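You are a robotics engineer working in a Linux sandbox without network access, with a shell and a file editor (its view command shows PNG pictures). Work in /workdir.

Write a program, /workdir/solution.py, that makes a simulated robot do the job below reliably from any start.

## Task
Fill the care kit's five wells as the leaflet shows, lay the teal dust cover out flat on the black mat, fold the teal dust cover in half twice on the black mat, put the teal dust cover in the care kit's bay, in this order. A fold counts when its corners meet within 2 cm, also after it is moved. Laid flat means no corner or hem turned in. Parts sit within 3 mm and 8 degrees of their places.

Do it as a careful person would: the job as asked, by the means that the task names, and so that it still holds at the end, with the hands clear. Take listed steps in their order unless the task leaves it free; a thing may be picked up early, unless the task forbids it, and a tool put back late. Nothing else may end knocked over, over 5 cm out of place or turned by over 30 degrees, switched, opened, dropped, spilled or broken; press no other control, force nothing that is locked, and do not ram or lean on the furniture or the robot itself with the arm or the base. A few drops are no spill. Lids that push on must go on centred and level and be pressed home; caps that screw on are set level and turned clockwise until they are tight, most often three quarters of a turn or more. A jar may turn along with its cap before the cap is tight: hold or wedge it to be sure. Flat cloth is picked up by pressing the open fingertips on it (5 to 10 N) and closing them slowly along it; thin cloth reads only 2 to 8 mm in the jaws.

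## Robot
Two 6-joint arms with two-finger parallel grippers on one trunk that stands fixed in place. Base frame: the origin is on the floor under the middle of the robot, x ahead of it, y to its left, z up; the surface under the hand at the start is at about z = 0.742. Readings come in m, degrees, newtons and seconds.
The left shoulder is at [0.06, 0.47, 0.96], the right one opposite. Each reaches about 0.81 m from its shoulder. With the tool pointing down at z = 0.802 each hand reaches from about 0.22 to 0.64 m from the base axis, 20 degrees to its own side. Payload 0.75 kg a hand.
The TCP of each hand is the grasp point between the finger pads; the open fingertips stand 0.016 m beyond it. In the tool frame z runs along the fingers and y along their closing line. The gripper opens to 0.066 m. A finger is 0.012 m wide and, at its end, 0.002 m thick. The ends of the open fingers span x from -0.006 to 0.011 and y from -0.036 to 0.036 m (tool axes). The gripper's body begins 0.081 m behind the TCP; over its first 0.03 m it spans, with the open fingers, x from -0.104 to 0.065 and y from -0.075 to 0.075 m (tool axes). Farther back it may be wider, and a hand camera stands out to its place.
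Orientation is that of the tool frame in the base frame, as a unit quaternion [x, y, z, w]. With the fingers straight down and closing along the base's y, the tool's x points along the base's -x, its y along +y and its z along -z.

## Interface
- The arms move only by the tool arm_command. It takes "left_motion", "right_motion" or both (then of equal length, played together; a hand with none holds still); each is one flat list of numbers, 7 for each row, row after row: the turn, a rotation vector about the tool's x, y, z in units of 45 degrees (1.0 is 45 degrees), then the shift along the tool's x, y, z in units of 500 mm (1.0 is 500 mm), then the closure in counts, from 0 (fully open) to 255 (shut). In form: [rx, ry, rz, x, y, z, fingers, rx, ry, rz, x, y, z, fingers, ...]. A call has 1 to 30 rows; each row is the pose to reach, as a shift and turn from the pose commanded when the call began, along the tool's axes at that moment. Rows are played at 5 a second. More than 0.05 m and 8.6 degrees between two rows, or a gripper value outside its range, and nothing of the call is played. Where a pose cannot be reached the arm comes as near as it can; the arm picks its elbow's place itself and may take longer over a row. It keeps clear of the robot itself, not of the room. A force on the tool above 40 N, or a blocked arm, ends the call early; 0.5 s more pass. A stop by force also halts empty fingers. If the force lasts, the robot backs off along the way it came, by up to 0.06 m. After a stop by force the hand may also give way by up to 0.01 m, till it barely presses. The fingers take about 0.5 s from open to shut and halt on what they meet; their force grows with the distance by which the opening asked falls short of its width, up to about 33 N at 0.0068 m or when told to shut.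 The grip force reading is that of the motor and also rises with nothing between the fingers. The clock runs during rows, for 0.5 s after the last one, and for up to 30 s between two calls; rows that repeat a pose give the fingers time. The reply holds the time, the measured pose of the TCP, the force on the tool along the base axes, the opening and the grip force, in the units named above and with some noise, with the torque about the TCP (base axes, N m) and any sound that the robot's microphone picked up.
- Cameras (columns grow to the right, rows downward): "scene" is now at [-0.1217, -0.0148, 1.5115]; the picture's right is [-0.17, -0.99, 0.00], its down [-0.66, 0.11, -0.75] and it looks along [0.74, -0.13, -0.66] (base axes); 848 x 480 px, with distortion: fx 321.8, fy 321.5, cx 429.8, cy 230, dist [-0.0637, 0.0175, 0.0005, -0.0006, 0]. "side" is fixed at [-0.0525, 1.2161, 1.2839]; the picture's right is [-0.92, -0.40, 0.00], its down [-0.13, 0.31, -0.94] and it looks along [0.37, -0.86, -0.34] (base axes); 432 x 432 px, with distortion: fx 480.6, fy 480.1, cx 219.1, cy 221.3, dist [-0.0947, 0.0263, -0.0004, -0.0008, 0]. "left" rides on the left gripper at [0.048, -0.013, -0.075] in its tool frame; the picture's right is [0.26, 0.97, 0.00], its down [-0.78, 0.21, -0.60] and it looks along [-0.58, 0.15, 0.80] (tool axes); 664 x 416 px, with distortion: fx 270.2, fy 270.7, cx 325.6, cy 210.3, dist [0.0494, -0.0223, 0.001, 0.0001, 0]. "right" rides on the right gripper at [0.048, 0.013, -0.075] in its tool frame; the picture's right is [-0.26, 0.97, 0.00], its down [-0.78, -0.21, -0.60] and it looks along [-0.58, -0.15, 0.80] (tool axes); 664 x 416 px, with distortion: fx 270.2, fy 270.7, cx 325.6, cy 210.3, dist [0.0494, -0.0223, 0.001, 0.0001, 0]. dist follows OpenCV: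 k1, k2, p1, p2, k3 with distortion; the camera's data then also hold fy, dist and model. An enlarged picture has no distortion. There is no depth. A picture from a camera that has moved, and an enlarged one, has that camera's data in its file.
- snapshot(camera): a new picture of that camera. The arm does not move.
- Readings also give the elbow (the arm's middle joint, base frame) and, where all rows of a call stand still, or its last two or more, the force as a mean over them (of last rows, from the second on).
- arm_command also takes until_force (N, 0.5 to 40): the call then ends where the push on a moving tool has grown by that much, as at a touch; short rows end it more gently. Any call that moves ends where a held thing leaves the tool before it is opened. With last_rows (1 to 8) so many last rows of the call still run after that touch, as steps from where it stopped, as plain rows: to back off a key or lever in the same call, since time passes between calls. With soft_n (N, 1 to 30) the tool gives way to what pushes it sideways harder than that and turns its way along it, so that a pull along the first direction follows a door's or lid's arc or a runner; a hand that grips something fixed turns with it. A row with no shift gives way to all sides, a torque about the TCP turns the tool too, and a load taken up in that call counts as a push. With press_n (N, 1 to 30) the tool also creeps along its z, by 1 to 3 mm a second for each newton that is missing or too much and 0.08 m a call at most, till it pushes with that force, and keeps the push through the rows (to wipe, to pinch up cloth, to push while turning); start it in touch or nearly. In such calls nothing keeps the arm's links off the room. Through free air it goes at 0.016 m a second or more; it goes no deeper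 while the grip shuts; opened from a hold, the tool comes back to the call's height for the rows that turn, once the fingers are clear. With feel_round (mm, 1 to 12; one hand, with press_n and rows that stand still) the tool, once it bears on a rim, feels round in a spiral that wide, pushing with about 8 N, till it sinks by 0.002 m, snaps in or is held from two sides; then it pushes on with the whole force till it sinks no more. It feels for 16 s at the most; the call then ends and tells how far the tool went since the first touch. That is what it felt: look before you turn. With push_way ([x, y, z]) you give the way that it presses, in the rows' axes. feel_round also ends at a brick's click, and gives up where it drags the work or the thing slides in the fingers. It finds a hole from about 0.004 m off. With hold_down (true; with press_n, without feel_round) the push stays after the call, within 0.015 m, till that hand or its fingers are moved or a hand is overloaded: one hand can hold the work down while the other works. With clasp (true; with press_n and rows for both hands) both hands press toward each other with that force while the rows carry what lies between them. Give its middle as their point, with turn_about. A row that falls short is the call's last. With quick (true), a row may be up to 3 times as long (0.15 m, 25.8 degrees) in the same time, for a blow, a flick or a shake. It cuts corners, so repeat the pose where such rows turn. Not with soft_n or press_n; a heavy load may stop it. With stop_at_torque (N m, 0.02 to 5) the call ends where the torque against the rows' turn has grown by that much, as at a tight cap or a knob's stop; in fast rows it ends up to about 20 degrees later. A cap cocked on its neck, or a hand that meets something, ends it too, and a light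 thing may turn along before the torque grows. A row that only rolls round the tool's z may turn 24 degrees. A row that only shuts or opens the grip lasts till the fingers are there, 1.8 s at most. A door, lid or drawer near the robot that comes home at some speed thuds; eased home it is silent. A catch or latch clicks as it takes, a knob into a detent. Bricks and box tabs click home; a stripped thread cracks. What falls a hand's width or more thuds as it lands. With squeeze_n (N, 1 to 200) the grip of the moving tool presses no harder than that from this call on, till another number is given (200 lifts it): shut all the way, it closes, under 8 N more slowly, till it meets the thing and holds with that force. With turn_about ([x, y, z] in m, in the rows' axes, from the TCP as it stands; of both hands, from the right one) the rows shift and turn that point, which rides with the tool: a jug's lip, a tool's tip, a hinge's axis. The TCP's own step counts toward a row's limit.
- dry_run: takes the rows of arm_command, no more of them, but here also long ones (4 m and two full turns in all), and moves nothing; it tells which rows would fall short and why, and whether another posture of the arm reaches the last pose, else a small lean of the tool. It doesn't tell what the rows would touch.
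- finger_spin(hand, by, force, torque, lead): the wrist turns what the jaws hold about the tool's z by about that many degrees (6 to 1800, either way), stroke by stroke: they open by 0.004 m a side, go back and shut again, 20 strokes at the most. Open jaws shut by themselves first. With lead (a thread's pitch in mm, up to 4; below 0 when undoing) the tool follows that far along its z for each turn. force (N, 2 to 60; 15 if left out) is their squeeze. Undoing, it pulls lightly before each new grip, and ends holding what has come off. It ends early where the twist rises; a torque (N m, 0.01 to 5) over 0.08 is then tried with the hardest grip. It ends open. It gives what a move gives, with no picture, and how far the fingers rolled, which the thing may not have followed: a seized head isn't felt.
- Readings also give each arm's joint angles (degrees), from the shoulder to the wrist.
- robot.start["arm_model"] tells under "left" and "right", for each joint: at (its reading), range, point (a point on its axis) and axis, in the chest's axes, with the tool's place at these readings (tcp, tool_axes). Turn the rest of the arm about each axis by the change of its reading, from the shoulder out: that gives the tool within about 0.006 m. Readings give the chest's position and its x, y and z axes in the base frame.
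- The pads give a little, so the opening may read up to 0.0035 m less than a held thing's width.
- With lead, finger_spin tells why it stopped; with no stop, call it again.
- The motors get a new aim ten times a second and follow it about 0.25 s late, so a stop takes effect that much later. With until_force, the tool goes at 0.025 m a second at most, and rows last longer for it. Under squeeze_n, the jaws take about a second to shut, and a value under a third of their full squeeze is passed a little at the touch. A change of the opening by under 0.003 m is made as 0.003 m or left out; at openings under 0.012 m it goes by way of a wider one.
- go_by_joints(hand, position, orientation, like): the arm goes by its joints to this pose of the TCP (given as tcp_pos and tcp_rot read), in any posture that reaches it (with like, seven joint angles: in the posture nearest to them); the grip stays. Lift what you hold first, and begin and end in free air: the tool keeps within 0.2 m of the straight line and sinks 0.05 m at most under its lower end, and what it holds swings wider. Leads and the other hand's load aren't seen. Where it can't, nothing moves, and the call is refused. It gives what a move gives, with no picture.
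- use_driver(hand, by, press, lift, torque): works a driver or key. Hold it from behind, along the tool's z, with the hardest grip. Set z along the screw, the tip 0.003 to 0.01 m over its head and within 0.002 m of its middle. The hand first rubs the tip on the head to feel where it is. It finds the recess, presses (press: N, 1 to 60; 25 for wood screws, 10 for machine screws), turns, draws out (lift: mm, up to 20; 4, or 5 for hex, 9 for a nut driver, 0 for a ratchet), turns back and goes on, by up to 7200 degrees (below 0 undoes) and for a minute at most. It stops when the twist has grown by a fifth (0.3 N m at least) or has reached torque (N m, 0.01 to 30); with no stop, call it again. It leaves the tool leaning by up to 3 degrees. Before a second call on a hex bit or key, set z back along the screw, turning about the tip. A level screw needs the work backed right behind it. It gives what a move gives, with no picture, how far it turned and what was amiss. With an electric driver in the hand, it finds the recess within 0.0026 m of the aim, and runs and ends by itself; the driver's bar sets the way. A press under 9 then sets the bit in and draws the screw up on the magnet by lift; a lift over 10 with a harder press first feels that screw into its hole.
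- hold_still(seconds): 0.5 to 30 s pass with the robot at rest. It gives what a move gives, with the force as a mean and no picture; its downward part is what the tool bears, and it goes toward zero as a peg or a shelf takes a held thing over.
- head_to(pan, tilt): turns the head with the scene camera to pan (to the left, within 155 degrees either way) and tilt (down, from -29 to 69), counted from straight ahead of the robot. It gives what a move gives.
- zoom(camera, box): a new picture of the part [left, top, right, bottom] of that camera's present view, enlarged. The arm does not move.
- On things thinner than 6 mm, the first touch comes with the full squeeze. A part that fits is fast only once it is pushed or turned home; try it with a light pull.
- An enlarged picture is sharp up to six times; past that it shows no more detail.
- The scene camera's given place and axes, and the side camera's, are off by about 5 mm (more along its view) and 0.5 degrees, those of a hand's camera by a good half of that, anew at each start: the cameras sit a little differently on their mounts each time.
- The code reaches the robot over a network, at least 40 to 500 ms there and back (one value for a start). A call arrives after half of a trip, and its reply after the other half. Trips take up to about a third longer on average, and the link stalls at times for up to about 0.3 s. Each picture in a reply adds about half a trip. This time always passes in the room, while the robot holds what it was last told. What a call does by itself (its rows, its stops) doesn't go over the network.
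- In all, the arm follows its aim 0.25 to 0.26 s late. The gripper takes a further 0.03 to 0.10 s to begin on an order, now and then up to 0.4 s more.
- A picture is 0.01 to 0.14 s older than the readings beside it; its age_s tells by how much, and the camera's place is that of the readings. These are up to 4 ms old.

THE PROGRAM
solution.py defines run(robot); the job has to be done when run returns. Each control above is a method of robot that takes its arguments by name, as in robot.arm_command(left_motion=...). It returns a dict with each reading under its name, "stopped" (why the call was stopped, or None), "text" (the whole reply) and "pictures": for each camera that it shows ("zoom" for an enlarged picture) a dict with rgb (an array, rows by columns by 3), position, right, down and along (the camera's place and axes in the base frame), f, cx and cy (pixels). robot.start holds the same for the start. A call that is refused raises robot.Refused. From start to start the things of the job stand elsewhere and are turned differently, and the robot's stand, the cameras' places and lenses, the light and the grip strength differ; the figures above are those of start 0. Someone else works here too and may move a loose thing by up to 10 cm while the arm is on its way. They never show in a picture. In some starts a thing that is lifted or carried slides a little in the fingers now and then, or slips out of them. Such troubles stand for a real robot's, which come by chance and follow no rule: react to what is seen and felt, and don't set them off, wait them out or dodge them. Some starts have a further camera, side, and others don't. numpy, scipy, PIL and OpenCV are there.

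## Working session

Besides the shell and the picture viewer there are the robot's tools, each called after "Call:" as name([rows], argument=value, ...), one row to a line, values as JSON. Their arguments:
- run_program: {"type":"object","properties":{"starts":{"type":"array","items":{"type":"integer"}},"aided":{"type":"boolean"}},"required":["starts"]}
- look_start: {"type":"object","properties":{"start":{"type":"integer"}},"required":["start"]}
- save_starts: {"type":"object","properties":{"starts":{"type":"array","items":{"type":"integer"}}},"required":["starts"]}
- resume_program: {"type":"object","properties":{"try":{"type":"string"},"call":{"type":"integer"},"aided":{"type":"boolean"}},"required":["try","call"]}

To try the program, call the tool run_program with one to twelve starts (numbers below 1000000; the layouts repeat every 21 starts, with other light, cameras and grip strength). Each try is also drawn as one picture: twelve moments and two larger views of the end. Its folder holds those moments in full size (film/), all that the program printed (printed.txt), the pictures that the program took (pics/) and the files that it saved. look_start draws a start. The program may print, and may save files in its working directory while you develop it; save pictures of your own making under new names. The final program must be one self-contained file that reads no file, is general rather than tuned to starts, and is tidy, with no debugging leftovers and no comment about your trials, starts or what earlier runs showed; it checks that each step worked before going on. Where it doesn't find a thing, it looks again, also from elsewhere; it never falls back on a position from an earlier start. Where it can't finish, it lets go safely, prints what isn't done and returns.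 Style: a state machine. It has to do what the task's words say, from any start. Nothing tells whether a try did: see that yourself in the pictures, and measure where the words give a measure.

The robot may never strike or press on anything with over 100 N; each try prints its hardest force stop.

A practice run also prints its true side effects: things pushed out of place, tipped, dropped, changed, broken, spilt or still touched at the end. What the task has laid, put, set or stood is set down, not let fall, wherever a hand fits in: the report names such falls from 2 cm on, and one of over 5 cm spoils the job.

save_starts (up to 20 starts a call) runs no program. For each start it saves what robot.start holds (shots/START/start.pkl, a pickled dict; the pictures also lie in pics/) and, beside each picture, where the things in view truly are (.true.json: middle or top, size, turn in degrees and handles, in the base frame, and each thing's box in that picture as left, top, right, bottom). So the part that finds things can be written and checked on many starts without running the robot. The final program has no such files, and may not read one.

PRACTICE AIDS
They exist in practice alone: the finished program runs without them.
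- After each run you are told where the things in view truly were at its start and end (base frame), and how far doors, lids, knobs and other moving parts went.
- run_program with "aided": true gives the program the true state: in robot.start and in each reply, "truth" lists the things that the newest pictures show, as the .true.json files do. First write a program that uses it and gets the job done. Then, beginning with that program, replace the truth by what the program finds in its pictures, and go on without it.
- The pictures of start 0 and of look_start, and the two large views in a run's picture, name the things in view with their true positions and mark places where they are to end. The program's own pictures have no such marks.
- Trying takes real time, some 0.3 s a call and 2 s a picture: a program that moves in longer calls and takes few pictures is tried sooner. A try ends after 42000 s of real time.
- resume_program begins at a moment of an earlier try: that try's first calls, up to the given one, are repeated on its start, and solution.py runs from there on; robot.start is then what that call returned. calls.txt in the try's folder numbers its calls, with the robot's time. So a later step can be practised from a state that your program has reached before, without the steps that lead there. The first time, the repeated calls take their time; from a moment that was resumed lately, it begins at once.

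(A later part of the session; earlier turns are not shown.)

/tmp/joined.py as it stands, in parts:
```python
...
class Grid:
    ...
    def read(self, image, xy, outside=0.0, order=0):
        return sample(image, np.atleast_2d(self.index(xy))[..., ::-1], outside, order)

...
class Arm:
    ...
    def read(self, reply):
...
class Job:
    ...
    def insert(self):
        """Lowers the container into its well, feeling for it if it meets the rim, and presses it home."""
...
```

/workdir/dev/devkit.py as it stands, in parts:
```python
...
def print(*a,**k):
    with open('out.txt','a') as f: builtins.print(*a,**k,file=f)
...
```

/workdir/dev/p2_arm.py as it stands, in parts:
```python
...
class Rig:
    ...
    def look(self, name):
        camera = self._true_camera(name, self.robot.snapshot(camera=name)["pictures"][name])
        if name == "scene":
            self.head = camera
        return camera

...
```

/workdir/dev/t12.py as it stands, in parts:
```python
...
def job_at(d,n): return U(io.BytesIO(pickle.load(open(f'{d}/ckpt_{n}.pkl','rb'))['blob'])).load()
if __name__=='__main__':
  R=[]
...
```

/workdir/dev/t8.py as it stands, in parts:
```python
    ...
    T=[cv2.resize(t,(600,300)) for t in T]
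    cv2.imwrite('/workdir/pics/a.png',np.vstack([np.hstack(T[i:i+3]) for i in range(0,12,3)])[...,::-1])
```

Call:
run_program(starts=[42,43,44,45,46,47,48,49,50,51,52,55])

```text
start 42: the program ran to its end; ended at 2463 s after 993 calls; force stops 0; side effects: none; picture: runs/140_start42/film.png
truly, at the start (base frame, m): small grease tub middle [0.309, 0.429, 0.764], turned 64.0 degrees; oil dropper bottle middle [0.455, 0.404, 0.789], turned -153.0 degrees; spare tap tube middle [0.472, 0.466, 0.784], turned -106.0 degrees; push grease gun middle [0.605, 0.455, 0.789], turned 47.0 degrees; fuse vial middle [0.557, 0.459, 0.768], turned -100.0 degrees; teal dust cover middle [0.506, 0.051, 0.767], its own corners [[0.529, 0.1, 0.743], [0.612, 0.043, 0.744], [0.464, 0.088, 0.779], [0.361, 0.024, 0.743]], 18% lying open; black mat top [0.48, 0.12, 0.742], turned -90.0 degrees; care kit's bay top [0.515, -0.275, 0.744], turned -90.0 degrees; care kit case middle [0.482, -0.275, 0.757], turned -90.0 degrees; care kit leaflet middle [0.797, 0.247, 0.873], turned -87.0 degrees
truly, at the end (base frame, m): small grease tub middle [0.329, -0.189, 0.768], turned 124.0 degrees; oil dropper bottle middle [0.329, -0.241, 0.793], turned 158.0 degrees; spare tap tube middle [0.33, -0.284, 0.788], turned -140.0 degrees; push grease gun middle [0.33, -0.324, 0.793], turned -13.0 degrees; fuse vial middle [0.33, -0.366, 0.772], turned -158.0 degrees; teal dust cover middle [0.449, 0.123, 0.744], its own corners [[0.602, 0.338, 0.743], [0.291, 0.335, 0.747], [0.297, -0.102, 0.743], [0.61, -0.082, 0.752]], 99% lying open; black mat top [0.48, 0.12, 0.742], turned -90.0 degrees; care kit's bay top [0.515, -0.275, 0.744], turned -90.0 degrees; care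 kit case middle [0.482, -0.275, 0.757], turned -90.0 degrees; care kit leaflet middle [0.797, 0.247, 0.873], turned -87.0 degrees

start 43: the program ran to its end; ended at 1254 s after 591 calls; force stops 0; side effects: none; picture: runs/140_start43/film.png
truly, at the start (base frame, m): small grease tub middle [0.551, 0.331, 0.765], turned -171.0 degrees; oil dropper bottle middle [0.507, 0.396, 0.789], turned 150.0 degrees; spare tap tube middle [0.313, 0.494, 0.784], turned -66.0 degrees; push grease gun middle [0.388, 0.386, 0.789], turned -175.0 degrees; fuse vial middle [0.573, 0.502, 0.768], turned -5.0 degrees; teal dust cover middle [0.497, 0.06, 0.762], its own corners [[0.512, 0.115, 0.743], [0.608, 0.097, 0.743], [0.414, 0.062, 0.754], [0.345, 0.026, 0.743]], 21% lying open; black mat top [0.48, 0.07, 0.742], turned -90.0 degrees; care kit's bay top [0.515, -0.325, 0.744], turned -90.0 degrees; care kit case middle [0.482, -0.325, 0.757], turned -90.0 degrees
truly, at the end (base frame, m): small grease tub middle [0.334, -0.24, 0.768], turned 74.0 degrees; oil dropper bottle middle [0.334, -0.293, 0.793], turned -162.0 degrees; spare tap tube middle [0.333, -0.336, 0.788], turned -97.0 degrees; push grease gun middle [0.333, -0.377, 0.793], turned 75.0 degrees; fuse vial middle [0.332, -0.419, 0.772], turned -11.0 degrees; teal dust cover middle [0.497, -0.35, 0.749], its own corners [[0.41, -0.253, 0.752], [0.412, -0.262, 0.751], [0.421, -0.255, 0.745], [0.42, -0.252, 0.747]], 25% lying open; black mat top [0.48, 0.07, 0.742], turned -90.0 degrees; care kit's bay top [0.518, -0.33, 0.744], turned -91.0 degrees; care kit case middle [0.485, -0.33, 0.757], turned -91.0 degrees

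start 44: the program ran to its end; ended at 951 s after 453 calls; force stops 0; side effects: none; picture: runs/140_start44/film.png
truly, at the start (base frame, m): small grease tub middle [0.314, 0.096, 0.764], turned -86.0 degrees; oil dropper bottle middle [0.376, 0.255, 0.789], turned -178.0 degrees; spare tap tube middle [0.378, 0.164, 0.784], turned -102.0 degrees; push grease gun middle [0.469, 0.33, 0.789], turned 18.0 degrees; fuse vial middle [0.549, 0.128, 0.768], turned 152.0 degrees; teal dust cover middle [0.489, -0.123, 0.767], its own corners [[0.524, -0.077, 0.743], [0.592, -0.155, 0.743], [0.504, -0.099, 0.806], [0.324, -0.089, 0.743]], 21% lying open; care kit's bay top [0.515, -0.575, 0.744], turned -90.0 degrees
truly, at the end (base frame, m): small grease tub middle [0.336, -0.493, 0.768], turned 154.0 degrees; oil dropper bottle middle [0.336, -0.546, 0.793], turned 85.0 degrees; spare tap tube middle [0.336, -0.589, 0.788], turned -102.0 degrees; push grease gun middle [0.337, -0.63, 0.793], turned -167.0 degrees; fuse vial middle [0.337, -0.671, 0.772], turned 120.0 degrees; teal dust cover middle [0.502, -0.594, 0.749], its own corners [[0.552, -0.477, 0.752], [0.554, -0.487, 0.752], [0.567, -0.481, 0.745], [0.56, -0.477, 0.745]], 26% lying open; black mat top [0.48, -0.18, 0.742], turned -90.0 degrees; care kit's bay top [0.521, -0.579, 0.744], turned -90.0 degrees; care kit case middle [0.488, -0.579, 0.757], turned -90.0 degrees

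start 45: the program ran to its end; ended at 682 s after 371 calls; force stops 0; side effects: none; picture: runs/140_start45/film.png
truly, at the start (base frame, m): small grease tub middle [0.44, 0.466, 0.764], turned 74.0 degrees; oil dropper bottle middle [0.327, 0.223, 0.789], turned 61.0 degrees; spare tap tube middle [0.359, 0.294, 0.784], turned -77.0 degrees; push grease gun middle [0.532, 0.251, 0.789], turned 36.0 degrees; fuse vial middle [0.407, 0.275, 0.768], turned -98.0 degrees; teal dust cover middle [0.46, -0.152, 0.767], its own corners [[0.502, -0.112, 0.743], [0.579, -0.156, 0.743], [0.43, -0.1, 0.767], [0.304, -0.143, 0.743]], 20% lying open; black mat top [0.48, -0.08, 0.742], turned -90.0 degrees; care kit's bay top [0.515, -0.475, 0.744], turned -90.0 degrees
truly, at the end (base frame, m): small grease tub middle [0.332, -0.391, 0.768], turned -28.0 degrees; oil dropper bottle middle [0.332, -0.444, 0.793], turned 42.0 degrees; spare tap tube middle [0.332, -0.487, 0.788], turned -93.0 degrees; push grease gun middle [0.331, -0.527, 0.793], turned 6.0 degrees; fuse vial middle [0.332, -0.57, 0.772], turned -133.0 degrees; teal dust cover middle [0.488, -0.493, 0.748], its own corners [[0.548, -0.379, 0.748], [0.55, -0.38, 0.747], [0.549, -0.384, 0.758], [0.546, -0.38, 0.75]], 25% lying open; black mat top [0.48, -0.08, 0.742], turned -90.0 degrees; care kit's bay top [0.517, -0.478, 0.744], turned -90.0 degrees; care kit case middle [0.484, -0.478, 0.757], turned -90.0 degrees

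start 46: the program ran to its end; ended at 856 s after 403 calls; force stops 0; side effects: none; picture: runs/140_start46/film.png
truly, at the start (base frame, m): small grease tub middle [0.618, 0.352, 0.764], turned -72.0 degrees; oil dropper bottle middle [0.356, 0.219, 0.789], turned 28.0 degrees; spare tap tube middle [0.398, 0.281, 0.784], turned -112.0 degrees; push grease gun middle [0.501, 0.252, 0.789], turned -107.0 degrees; fuse vial middle [0.628, 0.201, 0.768], turned 5.0 degrees; teal dust cover middle [0.516, -0.122, 0.766], its own corners [[0.553, -0.078, 0.743], [0.619, -0.152, 0.745], [0.474, -0.091, 0.777], [0.375, -0.097, 0.743]], 18% lying open; black mat top [0.48, -0.08, 0.742], turned -90.0 degrees; care kit's bay top [0.515, -0.475, 0.744], turned -90.0 degrees; care kit case middle [0.482, -0.475, 0.757], turned -90.0 degrees; care kit leaflet middle [0.805, -0.076, 0.873], turned -93.0 degrees
truly, at the end (base frame, m): small grease tub middle [0.333, -0.393, 0.768], turned -161.0 degrees; oil dropper bottle middle [0.335, -0.445, 0.793], turned 13.0 degrees; spare tap tube middle [0.335, -0.488, 0.788], turned -126.0 degrees; push grease gun middle [0.335, -0.529, 0.793], turned -137.0 degrees; fuse vial middle [0.336, -0.571, 0.772], turned -23.0 degrees; teal dust cover middle [0.489, -0.495, 0.749], its own corners [[0.545, -0.379, 0.749], [0.546, -0.381, 0.747], [0.538, -0.383, 0.757], [0.538, -0.379, 0.751]], 25% lying open; black mat top [0.48, -0.08, 0.742], turned -90.0 degrees; care kit's bay top [0.52, -0.478, 0.744], turned -90.0 degrees; care kit case middle [0.487, -0.478, 0.757], turned -90.0 degrees

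start 47: the program ran to its end; ended at 875 s after 396 calls; force stops 0; side effects: none; picture: runs/140_start47/film.png
truly, at the start (base frame, m): small grease tub middle [0.421, 0.277, 0.764], turned -158.0 degrees; oil dropper bottle middle [0.341, 0.247, 0.789], turned -169.0 degrees; spare tap tube middle [0.401, 0.357, 0.784], turned -85.0 degrees; push grease gun middle [0.429, 0.191, 0.789], turned 27.0 degrees; fuse vial middle [0.29, 0.202, 0.768], turned -23.0 degrees; teal dust cover middle [0.522, -0.07, 0.766], its own corners [[0.559, -0.017, 0.743], [0.627, -0.089, 0.743], [0.496, -0.043, 0.797], [0.359, -0.088, 0.743]], 21% lying open; black mat top [0.48, -0.08, 0.742], turned -90.0 degrees; care kit's bay top [0.515, -0.475, 0.744], turned -90.0 degrees
truly, at the end (base frame, m): small grease tub middle [0.333, -0.391, 0.768], turned 53.0 degrees; oil dropper bottle middle [0.331, -0.442, 0.793], turned 115.0 degrees; spare tap tube middle [0.332, -0.485, 0.788], turned -116.0 degrees; push grease gun middle [0.332, -0.526, 0.793], turned -3.0 degrees; fuse vial middle [0.332, -0.568, 0.772], turned -37.0 degrees; teal dust cover middle [0.494, -0.495, 0.749], its own corners [[0.559, -0.381, 0.747], [0.556, -0.381, 0.75], [0.551, -0.38, 0.755], [0.547, -0.39, 0.754]], 25% lying open; black mat top [0.48, -0.08, 0.742], turned -90.0 degrees; care kit's bay top [0.517, -0.478, 0.744], turned -90.0 degrees; care kit case middle [0.484, -0.478, 0.757], turned -90.0 degrees

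start 48: the program ran to its end; ended at 1373 s after 628 calls; force stops 0; side effects: none; picture: runs/140_start48/film.png
truly, at the start (base frame, m): small grease tub middle [0.476, 0.448, 0.764], turned -158.0 degrees; oil dropper bottle middle [0.375, 0.445, 0.789], turned -63.0 degrees; spare tap tube middle [0.349, 0.532, 0.784], turned -112.0 degrees; push grease gun middle [0.523, 0.556, 0.789], turned 86.0 degrees; fuse vial middle [0.319, 0.467, 0.768], turned -177.0 degrees; teal dust cover middle [0.497, 0.111, 0.766], its own corners [[0.535, 0.154, 0.743], [0.608, 0.08, 0.745], [0.532, 0.127, 0.809], [0.351, 0.154, 0.743]], 18% lying open; black mat top [0.48, 0.12, 0.742], turned -90.0 degrees; care kit's bay top [0.515, -0.275, 0.744], turned -90.0 degrees; care kit case middle [0.482, -0.275, 0.757], turned -90.0 degrees
truly, at the end (base frame, m): small grease tub middle [0.332, -0.188, 0.768], turned 126.0 degrees; oil dropper bottle middle [0.331, -0.24, 0.793], turned -108.0 degrees; spare tap tube middle [0.332, -0.284, 0.788], turned -157.0 degrees; push grease gun middle [0.331, -0.325, 0.793], turned 11.0 degrees; fuse vial middle [0.331, -0.367, 0.772], turned 123.0 degrees; teal dust cover middle [0.499, -0.298, 0.749], its own corners [[0.421, -0.203, 0.745], [0.423, -0.201, 0.746], [0.41, -0.2, 0.748], [0.413, -0.213, 0.757]], 24% lying open; black mat top [0.48, 0.12, 0.742], turned -90.0 degrees; care kit's bay top [0.516, -0.276, 0.744], turned -90.0 degrees

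start 49: the program ran to its end; ended at 738 s after 367 calls; force stops 0; side effects: none; picture: runs/140_start49/film.png
truly, at the start (base frame, m): small grease tub middle [0.591, 0.244, 0.764], turned 158.0 degrees; oil dropper bottle middle [0.414, 0.217, 0.789], turned 64.0 degrees; spare tap tube middle [0.351, 0.285, 0.784], turned -68.0 degrees; push grease gun middle [0.313, 0.41, 0.789], turned -29.0 degrees; fuse vial middle [0.497, 0.24, 0.768], turned -158.0 degrees; teal dust cover middle [0.519, -0.112, 0.766], its own corners [[0.556, -0.065, 0.743], [0.642, -0.102, 0.743], [0.504, -0.048, 0.783], [0.359, -0.099, 0.743]], 20% lying open; black mat top [0.48, -0.08, 0.742], turned -90.0 degrees; care kit's bay top [0.515, -0.475, 0.744], turned -90.0 degrees; care kit case middle [0.482, -0.475, 0.757], turned -90.0 degrees
truly, at the end (base frame, m): small grease tub middle [0.332, -0.391, 0.768], turned 70.0 degrees; oil dropper bottle middle [0.331, -0.444, 0.793], turned 49.0 degrees; spare tap tube middle [0.332, -0.486, 0.788], turned -82.0 degrees; push grease gun middle [0.332, -0.527, 0.793], turned -70.0 degrees; fuse vial middle [0.332, -0.569, 0.772], turned -177.0 degrees; teal dust cover middle [0.5, -0.49, 0.748], its own corners [[0.558, -0.377, 0.749], [0.56, -0.376, 0.748], [0.565, -0.389, 0.76], [0.563, -0.376, 0.749]], 26% lying open; black mat top [0.48, -0.08, 0.742], turned -90.0 degrees; care kit's bay top [0.517, -0.477, 0.744], turned -90.0 degrees; care kit case middle [0.484, -0.477, 0.757], turned -90.0 degrees

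start 50: the program ran to its end; ended at 2499 s after 1046 calls; force stops 0; side effects: none; picture: runs/140_start50/film.png
truly, at the start (base frame, m): small grease tub middle [0.52, 0.424, 0.764], turned 115.0 degrees; oil dropper bottle middle [0.527, 0.607, 0.789], turned 139.0 degrees; spare tap tube middle [0.408, 0.506, 0.784], turned -101.0 degrees; push grease gun middle [0.63, 0.427, 0.789], turned -6.0 degrees; fuse vial middle [0.553, 0.512, 0.768], turned 47.0 degrees; teal dust cover middle [0.485, 0.129, 0.768], its own corners [[0.519, 0.183, 0.743], [0.6, 0.113, 0.743], [0.461, 0.187, 0.775], [0.324, 0.165, 0.743]], 23% lying open; black mat top [0.48, 0.12, 0.742], turned -90.0 degrees; care kit's bay top [0.515, -0.275, 0.744], turned -90.0 degrees; care kit case middle [0.482, -0.275, 0.757], turned -90.0 degrees
truly, at the end (base frame, m): small grease tub middle [0.331, -0.187, 0.768], turned 25.0 degrees; oil dropper bottle middle [0.332, -0.24, 0.793], turned 79.0 degrees; spare tap tube middle [0.331, -0.283, 0.788], turned -131.0 degrees; push grease gun middle [0.331, -0.324, 0.793], turned -66.0 degrees; fuse vial middle [0.331, -0.366, 0.772], turned -14.0 degrees; teal dust cover middle [0.481, 0.18, 0.747], its own corners [[0.553, -0.088, 0.751], [0.304, 0.081, 0.743], [0.599, 0.355, 0.756], [0.372, 0.292, 0.743]], 56% lying open; black mat top [0.48, 0.12, 0.742], turned -90.0 degrees; care kit's bay top [0.516, -0.274, 0.744], turned -90.0 degrees; care kit case middle [0.483, -0.274, 0.757], turned -90.0 degrees; care kit leaflet middle [0.848, 0.223, 0.873], turned -100.0 degrees

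start 51: the program ran to its end; ended at 2574 s after 1125 calls; force stops 0; side effects: none; picture: runs/140_start51/film.png
truly, at the start (base frame, m): small grease tub middle [0.562, 0.521, 0.764], turned -133.0 degrees; oil dropper bottle middle [0.638, 0.433, 0.789], turned -114.0 degrees; spare tap tube middle [0.364, 0.471, 0.784], turned -114.0 degrees; push grease gun middle [0.297, 0.509, 0.789], turned -42.0 degrees; fuse vial middle [0.58, 0.452, 0.768], turned -174.0 degrees; teal dust cover middle [0.523, 0.168, 0.766], its own corners [[0.565, 0.214, 0.743], [0.634, 0.138, 0.743], [0.53, 0.21, 0.81], [0.359, 0.206, 0.743]], 21% lying open; black mat top [0.48, 0.12, 0.742], turned -90.0 degrees; care kit's bay top [0.515, -0.275, 0.744], turned -90.0 degrees; care kit case middle [0.482, -0.275, 0.757], turned -90.0 degrees
truly, at the end (base frame, m): small grease tub middle [0.333, -0.197, 0.768], turned 165.0 degrees; oil dropper bottle middle [0.332, -0.249, 0.793], turned 170.0 degrees; spare tap tube middle [0.331, -0.292, 0.788], turned -161.0 degrees; push grease gun middle [0.33, -0.333, 0.793], turned -118.0 degrees; fuse vial middle [0.33, -0.375, 0.772], turned 124.0 degrees; teal dust cover middle [0.508, -0.308, 0.75], its own corners [[0.425, -0.22, 0.752], [0.451, -0.218, 0.759], [0.429, -0.205, 0.747], [0.434, -0.208, 0.746]], 24% lying open; black mat top [0.48, 0.12, 0.742], turned -90.0 degrees; care kit's bay top [0.517, -0.288, 0.744], turned -91.0 degrees; care kit case middle [0.484, -0.287, 0.757], turned -91.0 degrees

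start 52: the program ran to its end; ended at 954 s after 446 calls; force stops 0; side effects: none; picture: runs/140_start52/film.png
truly, at the start (base frame, m): small grease tub middle [0.395, 0.421, 0.764], turned -59.0 degrees; oil dropper bottle middle [0.548, 0.208, 0.789], turned -84.0 degrees; spare tap tube middle [0.321, 0.266, 0.784], turned -54.0 degrees; push grease gun middle [0.402, 0.249, 0.789], turned 126.0 degrees; fuse vial middle [0.3, 0.203, 0.768], turned -14.0 degrees; teal dust cover middle [0.534, -0.094, 0.767], its own corners [[0.539, -0.053, 0.748], [0.649, -0.088, 0.743], [0.49, -0.056, 0.779], [0.368, -0.116, 0.743]], 20% lying open; black mat top [0.48, -0.08, 0.742], turned -90.0 degrees; care kit's bay top [0.515, -0.475, 0.744], turned -90.0 degrees
truly, at the end (base frame, m): small grease tub middle [0.333, -0.391, 0.768], turned -163.0 degrees; oil dropper bottle middle [0.332, -0.443, 0.793], turned -96.0 degrees; spare tap tube middle [0.332, -0.486, 0.788], turned -71.0 degrees; push grease gun middle [0.332, -0.527, 0.793], turned 91.0 degrees; fuse vial middle [0.332, -0.57, 0.772], turned -25.0 degrees; teal dust cover middle [0.497, -0.49, 0.748], its own corners [[0.557, -0.375, 0.749], [0.561, -0.377, 0.747], [0.558, -0.384, 0.756], [0.555, -0.375, 0.751]], 25% lying open; black mat top [0.48, -0.08, 0.742], turned -90.0 degrees; care kit's bay top [0.517, -0.478, 0.744], turned -90.0 degrees; care kit case middle [0.484, -0.478, 0.757], turned -90.0 degrees

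start 55: the program ran to its end; ended at 2381 s after 1067 calls; force stops 0; side effects: none; picture: runs/140_start55/film.png
truly, at the start (base frame, m): small grease tub middle [0.448, 0.451, 0.764], turned -99.0 degrees; oil dropper bottle middle [0.595, 0.437, 0.789], turned -134.0 degrees; spare tap tube middle [0.376, 0.465, 0.784], turned -88.0 degrees; push grease gun middle [0.296, 0.527, 0.789], turned -120.0 degrees; fuse vial middle [0.546, 0.397, 0.768], turned -160.0 degrees; teal dust cover middle [0.494, 0.182, 0.765], its own corners [[0.528, 0.222, 0.743], [0.587, 0.145, 0.747], [0.503, 0.224, 0.805], [0.339, 0.209, 0.743]], 19% lying open; black mat top [0.48, 0.12, 0.742], turned -90.0 degrees; care kit's bay top [0.515, -0.275, 0.744], turned -90.0 degrees; care kit case middle [0.482, -0.275, 0.757], turned -90.0 degrees
truly, at the end (base frame, m): small grease tub middle [0.334, -0.191, 0.768], turned -174.0 degrees; oil dropper bottle middle [0.332, -0.243, 0.793], turned 179.0 degrees; spare tap tube middle [0.332, -0.287, 0.788], turned -120.0 degrees; push grease gun middle [0.332, -0.327, 0.793], turned 164.0 degrees; fuse vial middle [0.331, -0.37, 0.772], turned 153.0 degrees; teal dust cover middle [0.464, 0.128, 0.744], its own corners [[0.614, 0.336, 0.756], [0.322, 0.351, 0.743], [0.301, -0.085, 0.743], [0.613, -0.091, 0.743]], 97% lying open; black mat top [0.48, 0.12, 0.742], turned -90.0 degrees; care kit's bay top [0.517, -0.28, 0.744], turned -91.0 degrees; care kit case middle [0.484, -0.28, 0.757], turned -91.0 degrees; care kit leaflet middle [0.825, 0.293, 0.873], turned -77.0 degrees
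```

```bash
cd /workdir/dev; cat > su.py <<'E'
import sys,glob,re
A=dict(inspect='i',pick_up='p',trail='t',take_tail='k',lay_out='L',smooth='s',fold_once='F1',bare_hem='',fold_twice='F2',take_spine='S',check_fold='',stow='ST',check_stowed='',unfold='\n      U',leave_cloth='',recover_cloth='rc',return_cloth='ret',recover_item='RI',free_hands='FREE',search='SEARCH')
for d in sorted(glob.glob('/workdir/runs/%s_*'%sys.argv[1]),key=lambda d:int(d.split('start')[1])):
    o=[]
    for l in open(d+'/out.txt'):
        w=l.split()
        if l.startswith('== STATE') and A.get(w[2]): o.append(A[w[2]]+('@%s'%w[3] if w[2] in('fold_once','unfold','stow') else ''))
        elif l.startswith('F '): o.append('['+re.sub(r'[\[\],]','',l[2:].strip()).replace('bared','b').replace('ridge','r').replace('spine','w').replace('TROUBLE','!')[:48]+']')
        elif l.startswith('== END'): o.append('END t'+w[-1])
    print(d.split('start')[1],' '.join(o))
E
python3 su.py 140
```

```text
42 i p t k L i L i L i s i s i F1@302 [r 2.4 2.4] [b 13 9] F2 [b 12 10] [r2 2.0 4.4] S [w 4.0] [seen mat 22.5] 
      U@357 t k L i i p t k L i L i i L i L i s i s i F1@508 [r 2.4 2.4] [b 0 0] [b 8 7] F2 [b 9 8] [r2 2.0 4.0] S [w 3.6] [seen mat 36.3] 
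      U@578 t k L i p t k L i L [SLIP lay_out the load slipped out of the fingers] rc t k L i L i L [SLIP lay_out the load slipped out of the fingers] rc t k L i L i s i F1@755 [r 2.4 2.4] [b 10 5] [b 10 5] [b 10 6] F2 [b 8 6] [r2 2.4 2.4] S [w 4.0] [seen mat 28.7] 
      U@827 t k L i L i p t k L i L i L i p t k L i i L i L i [CAPPED] END t2462.6
43 i p t k L i L i s i F1@263 [r 2.0 2.0] [b 0 0] [b 6 5] [b 7 7] F2 [b 7 7] [r2 2.0 3.6] S [w 8.0] [seen mat 14.3] ST@342 [w 2.8] [seen bay 18.4] 
      U@357 t k L i L i L i p t k L i L i L i L i s i F1@506 [r 2.0 2.0] [b 0 0] [b 8 5] [b 9 7] F2 [b 8 7] [r2 1.8 3.6] S [w 4.0] [seen mat 11.6] ST@574 [w 11.0] [seen bay 10.2] END t1253.7
44 SEARCH [! grasp the grease tub is no longer where it was] RI SEARCH [! search the grease tub is not in sight] RI [SLIP deliver the grease gun has slipped] RI SEARCH SEARCH [! grasp the grease tub is no longer where it was] RI SEARCH i p t k L i L i s i F1@357 [r 2.0 2.1] [b 0 0] [b 8 12] F2 [b 10 11] [r2 3.0 2.0] S [w 4.4] [seen mat 11.1] ST@435 [w 10.4] [seen bay 17.4] END t950.7
45 i p t k L i L i s i F1@277 [r 2.1 2.1] [b 0 0] [b 6 6] [b 8 8] F2 [b 7 7] [r2 3.6 4.2] S [w 4.2] [seen mat 10.7] ST@354 [w 9.9] [seen bay 7.0] END t681.6
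46 [! grasp the grease tub is no longer where it was] RI i p t k L i L i L i L i s i F1@323 [r 2.0 2.0] [b 0 0] [b 8 8] F2 [b 9 9] [r2 3.7 2.0] S [w 4.1] [seen mat 7.8] ST@383 [w 8.2] [seen bay 11.3] END t855.7
47 [! plan_item no hand can take the grease tub wher] RI i p t k L i L i i L i s i F1@315 [r 2.4 2.1] [b 0 0] [b 6 7] F2 [b 7 7] [r2 3.2 2.4] S [w 4.2] [seen mat 6.3] ST@379 [w 10.1] [seen bay 17.0] END t874.2
48 i p t k L i L i s i F1@268 [r 2.2 2.5] [b 11 21] F2 [b 14 18] [r2 2.0 2.5] S [w 6.7] [seen mat 42.0] 
      U@332 t k i p t k i p t k L i L i L i p t k L i L i L i L i L i s i s i F1@544 [r 2.5 2.2] [b 0 0] [b 8 4] [b 9 8] F2 [b 9 9] [r2 3.1 3.6] S [w 3.6] [seen mat 14.6] ST@611 [w 10.1] [seen bay 14.5] END t1372.2
49 i p t k L i L i s i F1@278 [r 2.6 2.2] [b 0 0] [b 4 8] [b 6 9] F2 [b 7 8] [r2 4.4 1.9] S [w 4.4] [seen mat 13.3] ST@350 [w 10.7] [seen bay 14.4] END t737.1
50 i p t k L i L i L [SLIP lay_out the load slipped out of the fingers] rc t k L i L [SLIP lay_out the load slipped out of the fingers] rc t k L i L i L i s i s i F1@372 [r 2.2 2.2] [b 0 0] [b 4 4] [b 7 7] F2 [b 8 7] [r2 2.0 2.2] [! fold_twice a pinch has missed a layer] 
      U@422 t k L i p t k L i L i L i L i L i L i p t k L i L i L i L i L i L i p t k L i L i L i p t k L i L i L i L i L i L i s i s i p t k L i L i L i i p t k L i L i L i L i L i L i s i s i p t k L i [CAPPED] END t2498.9
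51 [! grasp the grease tub does not stand as it did] RI i p t k L i L i L i s i F1@303 [r 2.0 2.2] [b 0 0] [b 6 6] [b 7 7] F2 [b 8 7] [r2 2.2 3.4] S [w 3.1] [seen mat 12.6] ST@366 [w 6.4] [seen bay 23.1] 
      U@381 t k L i L i p t k L i L i i i L i L i p t k L i L i L i s i F1@596 [r 2.5 2.0] [b 4 0] [b 6 4] [b 8 7] F2 [b 8 7] [r2 2.2 3.4] S [w 4.5] [seen mat 14.6] ST@667 [w 2.8] [seen bay 23.9] 
      U@682 t k L i L i L i s i F1@756 [r 2.2 2.2] [b 15 13] F2 [b 14 14] [r2 2.0 2.2] [! fold_twice a pinch has missed a layer] 
      U@788 t k L i L i p t k L i L i s i F1@897 [r 2.0 2.0] [b 0 0] [b 9 9] F2 [b 10 11] [r2 2.2 3.6] S [w 4.8] [seen mat 16.0] ST@966 [w 3.1] [seen bay 31.3] 
      U@981 t k L i L i L i s i F1@1050 [r 2.2 2.0] [b 0 0] [b 6 6] [b 8 9] F2 [b 9 8] [r2 2.2 3.1] S [w 4.2] [seen mat 15.1] ST@1110 [w 2.8] [seen bay 22.1] 
      U@1125 [CAPPED] END t2573.3
52 i p t k L i p t k L i L i i p t k L i L i L i s i F1@364 [r 2.1 2.5] [b 0 0] [b 9 8] F2 [b 9 9] [r2 3.6 2.1] S [w 4.2] [seen mat 8.8] ST@429 [w 10.9] [seen bay 11.2] END t953.6
55 i p t k L i L i L i L i s i F1@309 [r 2.2 2.2] [b 4 0] [b 6 5] [b 7 7] F2 [b 6 6] [r2 2.0 4.1] S [w 4.0] [seen mat 11.9] ST@370 [w 4.0] [seen bay 49.5] 
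      U@385 t k L i L i L i p t k L i i L i L i L i s i s i F1@555 [r 2.2 2.2] [b 0 0] [b 8 8] F2 [b 8 7] [r2 2.0 3.1] S [w 4.1] [seen mat 15.4] ST@621 [w 9.5] [seen bay 31.9] 
      U@636 t k L i L i p t k L i L i s i F1@749 [r 2.2 2.2] [b 0 0] [b 6 7] [b 7 8] F2 [b 8 8] [r2 2.0 2.3] [! fold_twice a pinch has missed a layer] 
      U@790 t k L i L i L i L i L i s i F1@897 [r 2.3 2.3] [b 0 0] [b 0 0] [b 7 10] F2 [b 8 9] [r2 7.9 3.8] S [w 4.0] [seen mat 10.1] ST@974 [w 5.0] [seen bay 20.1] 
      U@989 t k L i p t k L i L i L i [CAPPED] END t2381.2
```

```bash
cd /workdir/dev; cat > cv.py <<'E'
# cv.py RUN ncols width what start:call ... : pictures by call number
import sys,glob,re,cv2,numpy as np,os
def pics(d):
    calls=[l.split() for l in open(d+'/calls.txt') if l[0].isdigit()]
    return calls
def index(d):
    import json
    F=sorted(glob.glob(d+'/pics/*.png'),key=lambda f:int(os.path.basename(f).split('_')[0])); C=[int(c[0]) for c in pics(d) if c[3] in('zoom','snapshot')]
    F=[f for f in F if not os.path.basename(f).startswith('000')]
    return dict(zip(C[::-1],F[::-1]))
if __name__=='__main__':
    run,nc,w,what=sys.argv[1],int(sys.argv[2]),int(sys.argv[3]),sys.argv[4]; T=[]
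    for s in sys.argv[5:]:
        s,*rng=s.split(':'); d=f'/workdir/runs/{run}_start{s}'; X=index(d); L=open(d+'/out.txt').read().split('\n'); S=[(l.split()[2],int(l.split()[3])) for l in L if l.startswith('== ')]
        for (st,a),(_,b) in zip(S,S[1:]):
            if rng and not int(rng[0])<=a<=int(rng[1]): continue
            for spec in what.split(','):
                nm,k=spec.split('.'); cs=sorted(c for c in X if a<c<=b)
                if st==nm and len(cs)>=abs(int(k)) and cs:
                    c=cs[int(k)]; im=cv2.imread(X[c]); h=int(w*.7); f=min(w/im.shape[1],h/im.shape[0]); im=cv2.resize(im,None,fx=f,fy=f,interpolation=cv2.INTER_AREA); t=np.zeros((h,w,3),np.uint8); t[:im.shape[0],:im.shape[1]]=im[:h,:w]
                    cv2.putText(t,f'{s} {st} {c}',(3,14),0,.5,(0,255,255),1); T.append(t)
    T+=[T[0]*0]*(-len(T)%nc); cv2.imwrite('/workdir/pics/a.png',np.vstack([np.hstack(T[i:i+nc]) for i in range(0,len(T),nc)])); print(len(T))
E
ls ../runs/140_start55/pics | wc -l; grep -c "zoom\|snapshot" ../runs/140_start55/calls.txt; python3 cv.py 140 6 300 check_fold.0,check_fold.-1,check_stowed.-2 55 51 48 42
```

```text
338
165
36
```

View /workdir/pics/a.png

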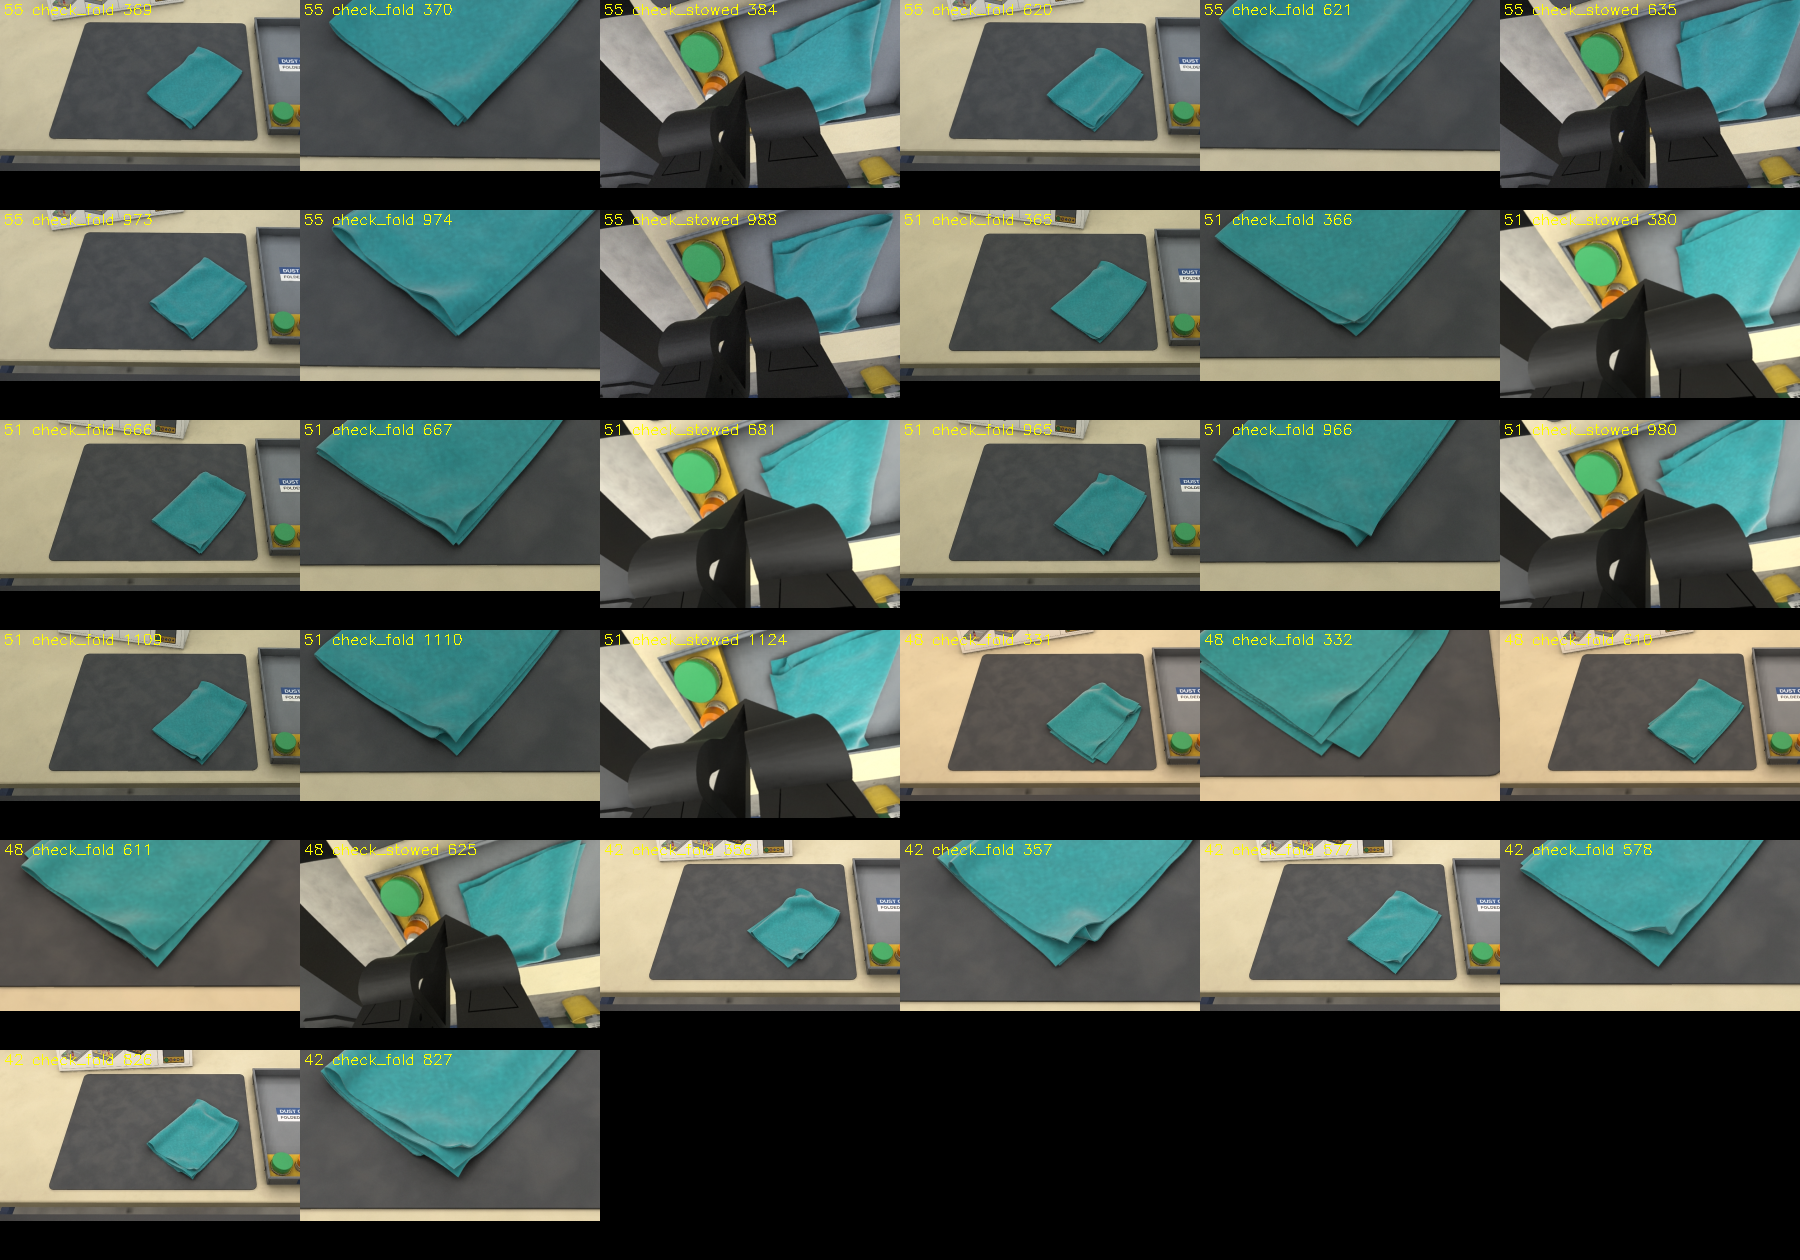

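```bash
cd /workdir/dev; python3 cv.py 140 4 440 check_stowed.-2 55 51 48 43 45; cp ../pics/a.png ../pics/b.png; python3 - <<'E'
import cv2,numpy as np,sys
sys.path.insert(0,'.'); from cv import index
T=[]
for s,c in((55,369),(55,620),(55,973),(51,365),(51,666),(51,965),(51,1109),(48,610),(43,341),(43,573),(45,353),(46,382),(47,378),(49,349),(52,428)):
    im=cv2.imread(index(f'/workdir/runs/140_start{s}')[c]); m=(im[...,0].astype(int)-im[...,2]>40)&(im[...,1].astype(int)-im[...,2]>40)&(abs(im[...,1].astype(int)-im[...,0])<30); y,x=[int(np.median(v)) for v in np.nonzero(m)]
    t=cv2.getRectSubPix(im,(350,290),(x,y)); t=cv2.convertScaleAbs(t,alpha=1.6,beta=-40); cv2.putText(t,f'{s} {c}',(3,14),0,.5,(0,255,255),1); T.append(t)
cv2.imwrite('/workdir/pics/a.png',np.vstack([np.hstack(T[i:i+5]) for i in range(0,15,5)]))
E
```

```text
12
```

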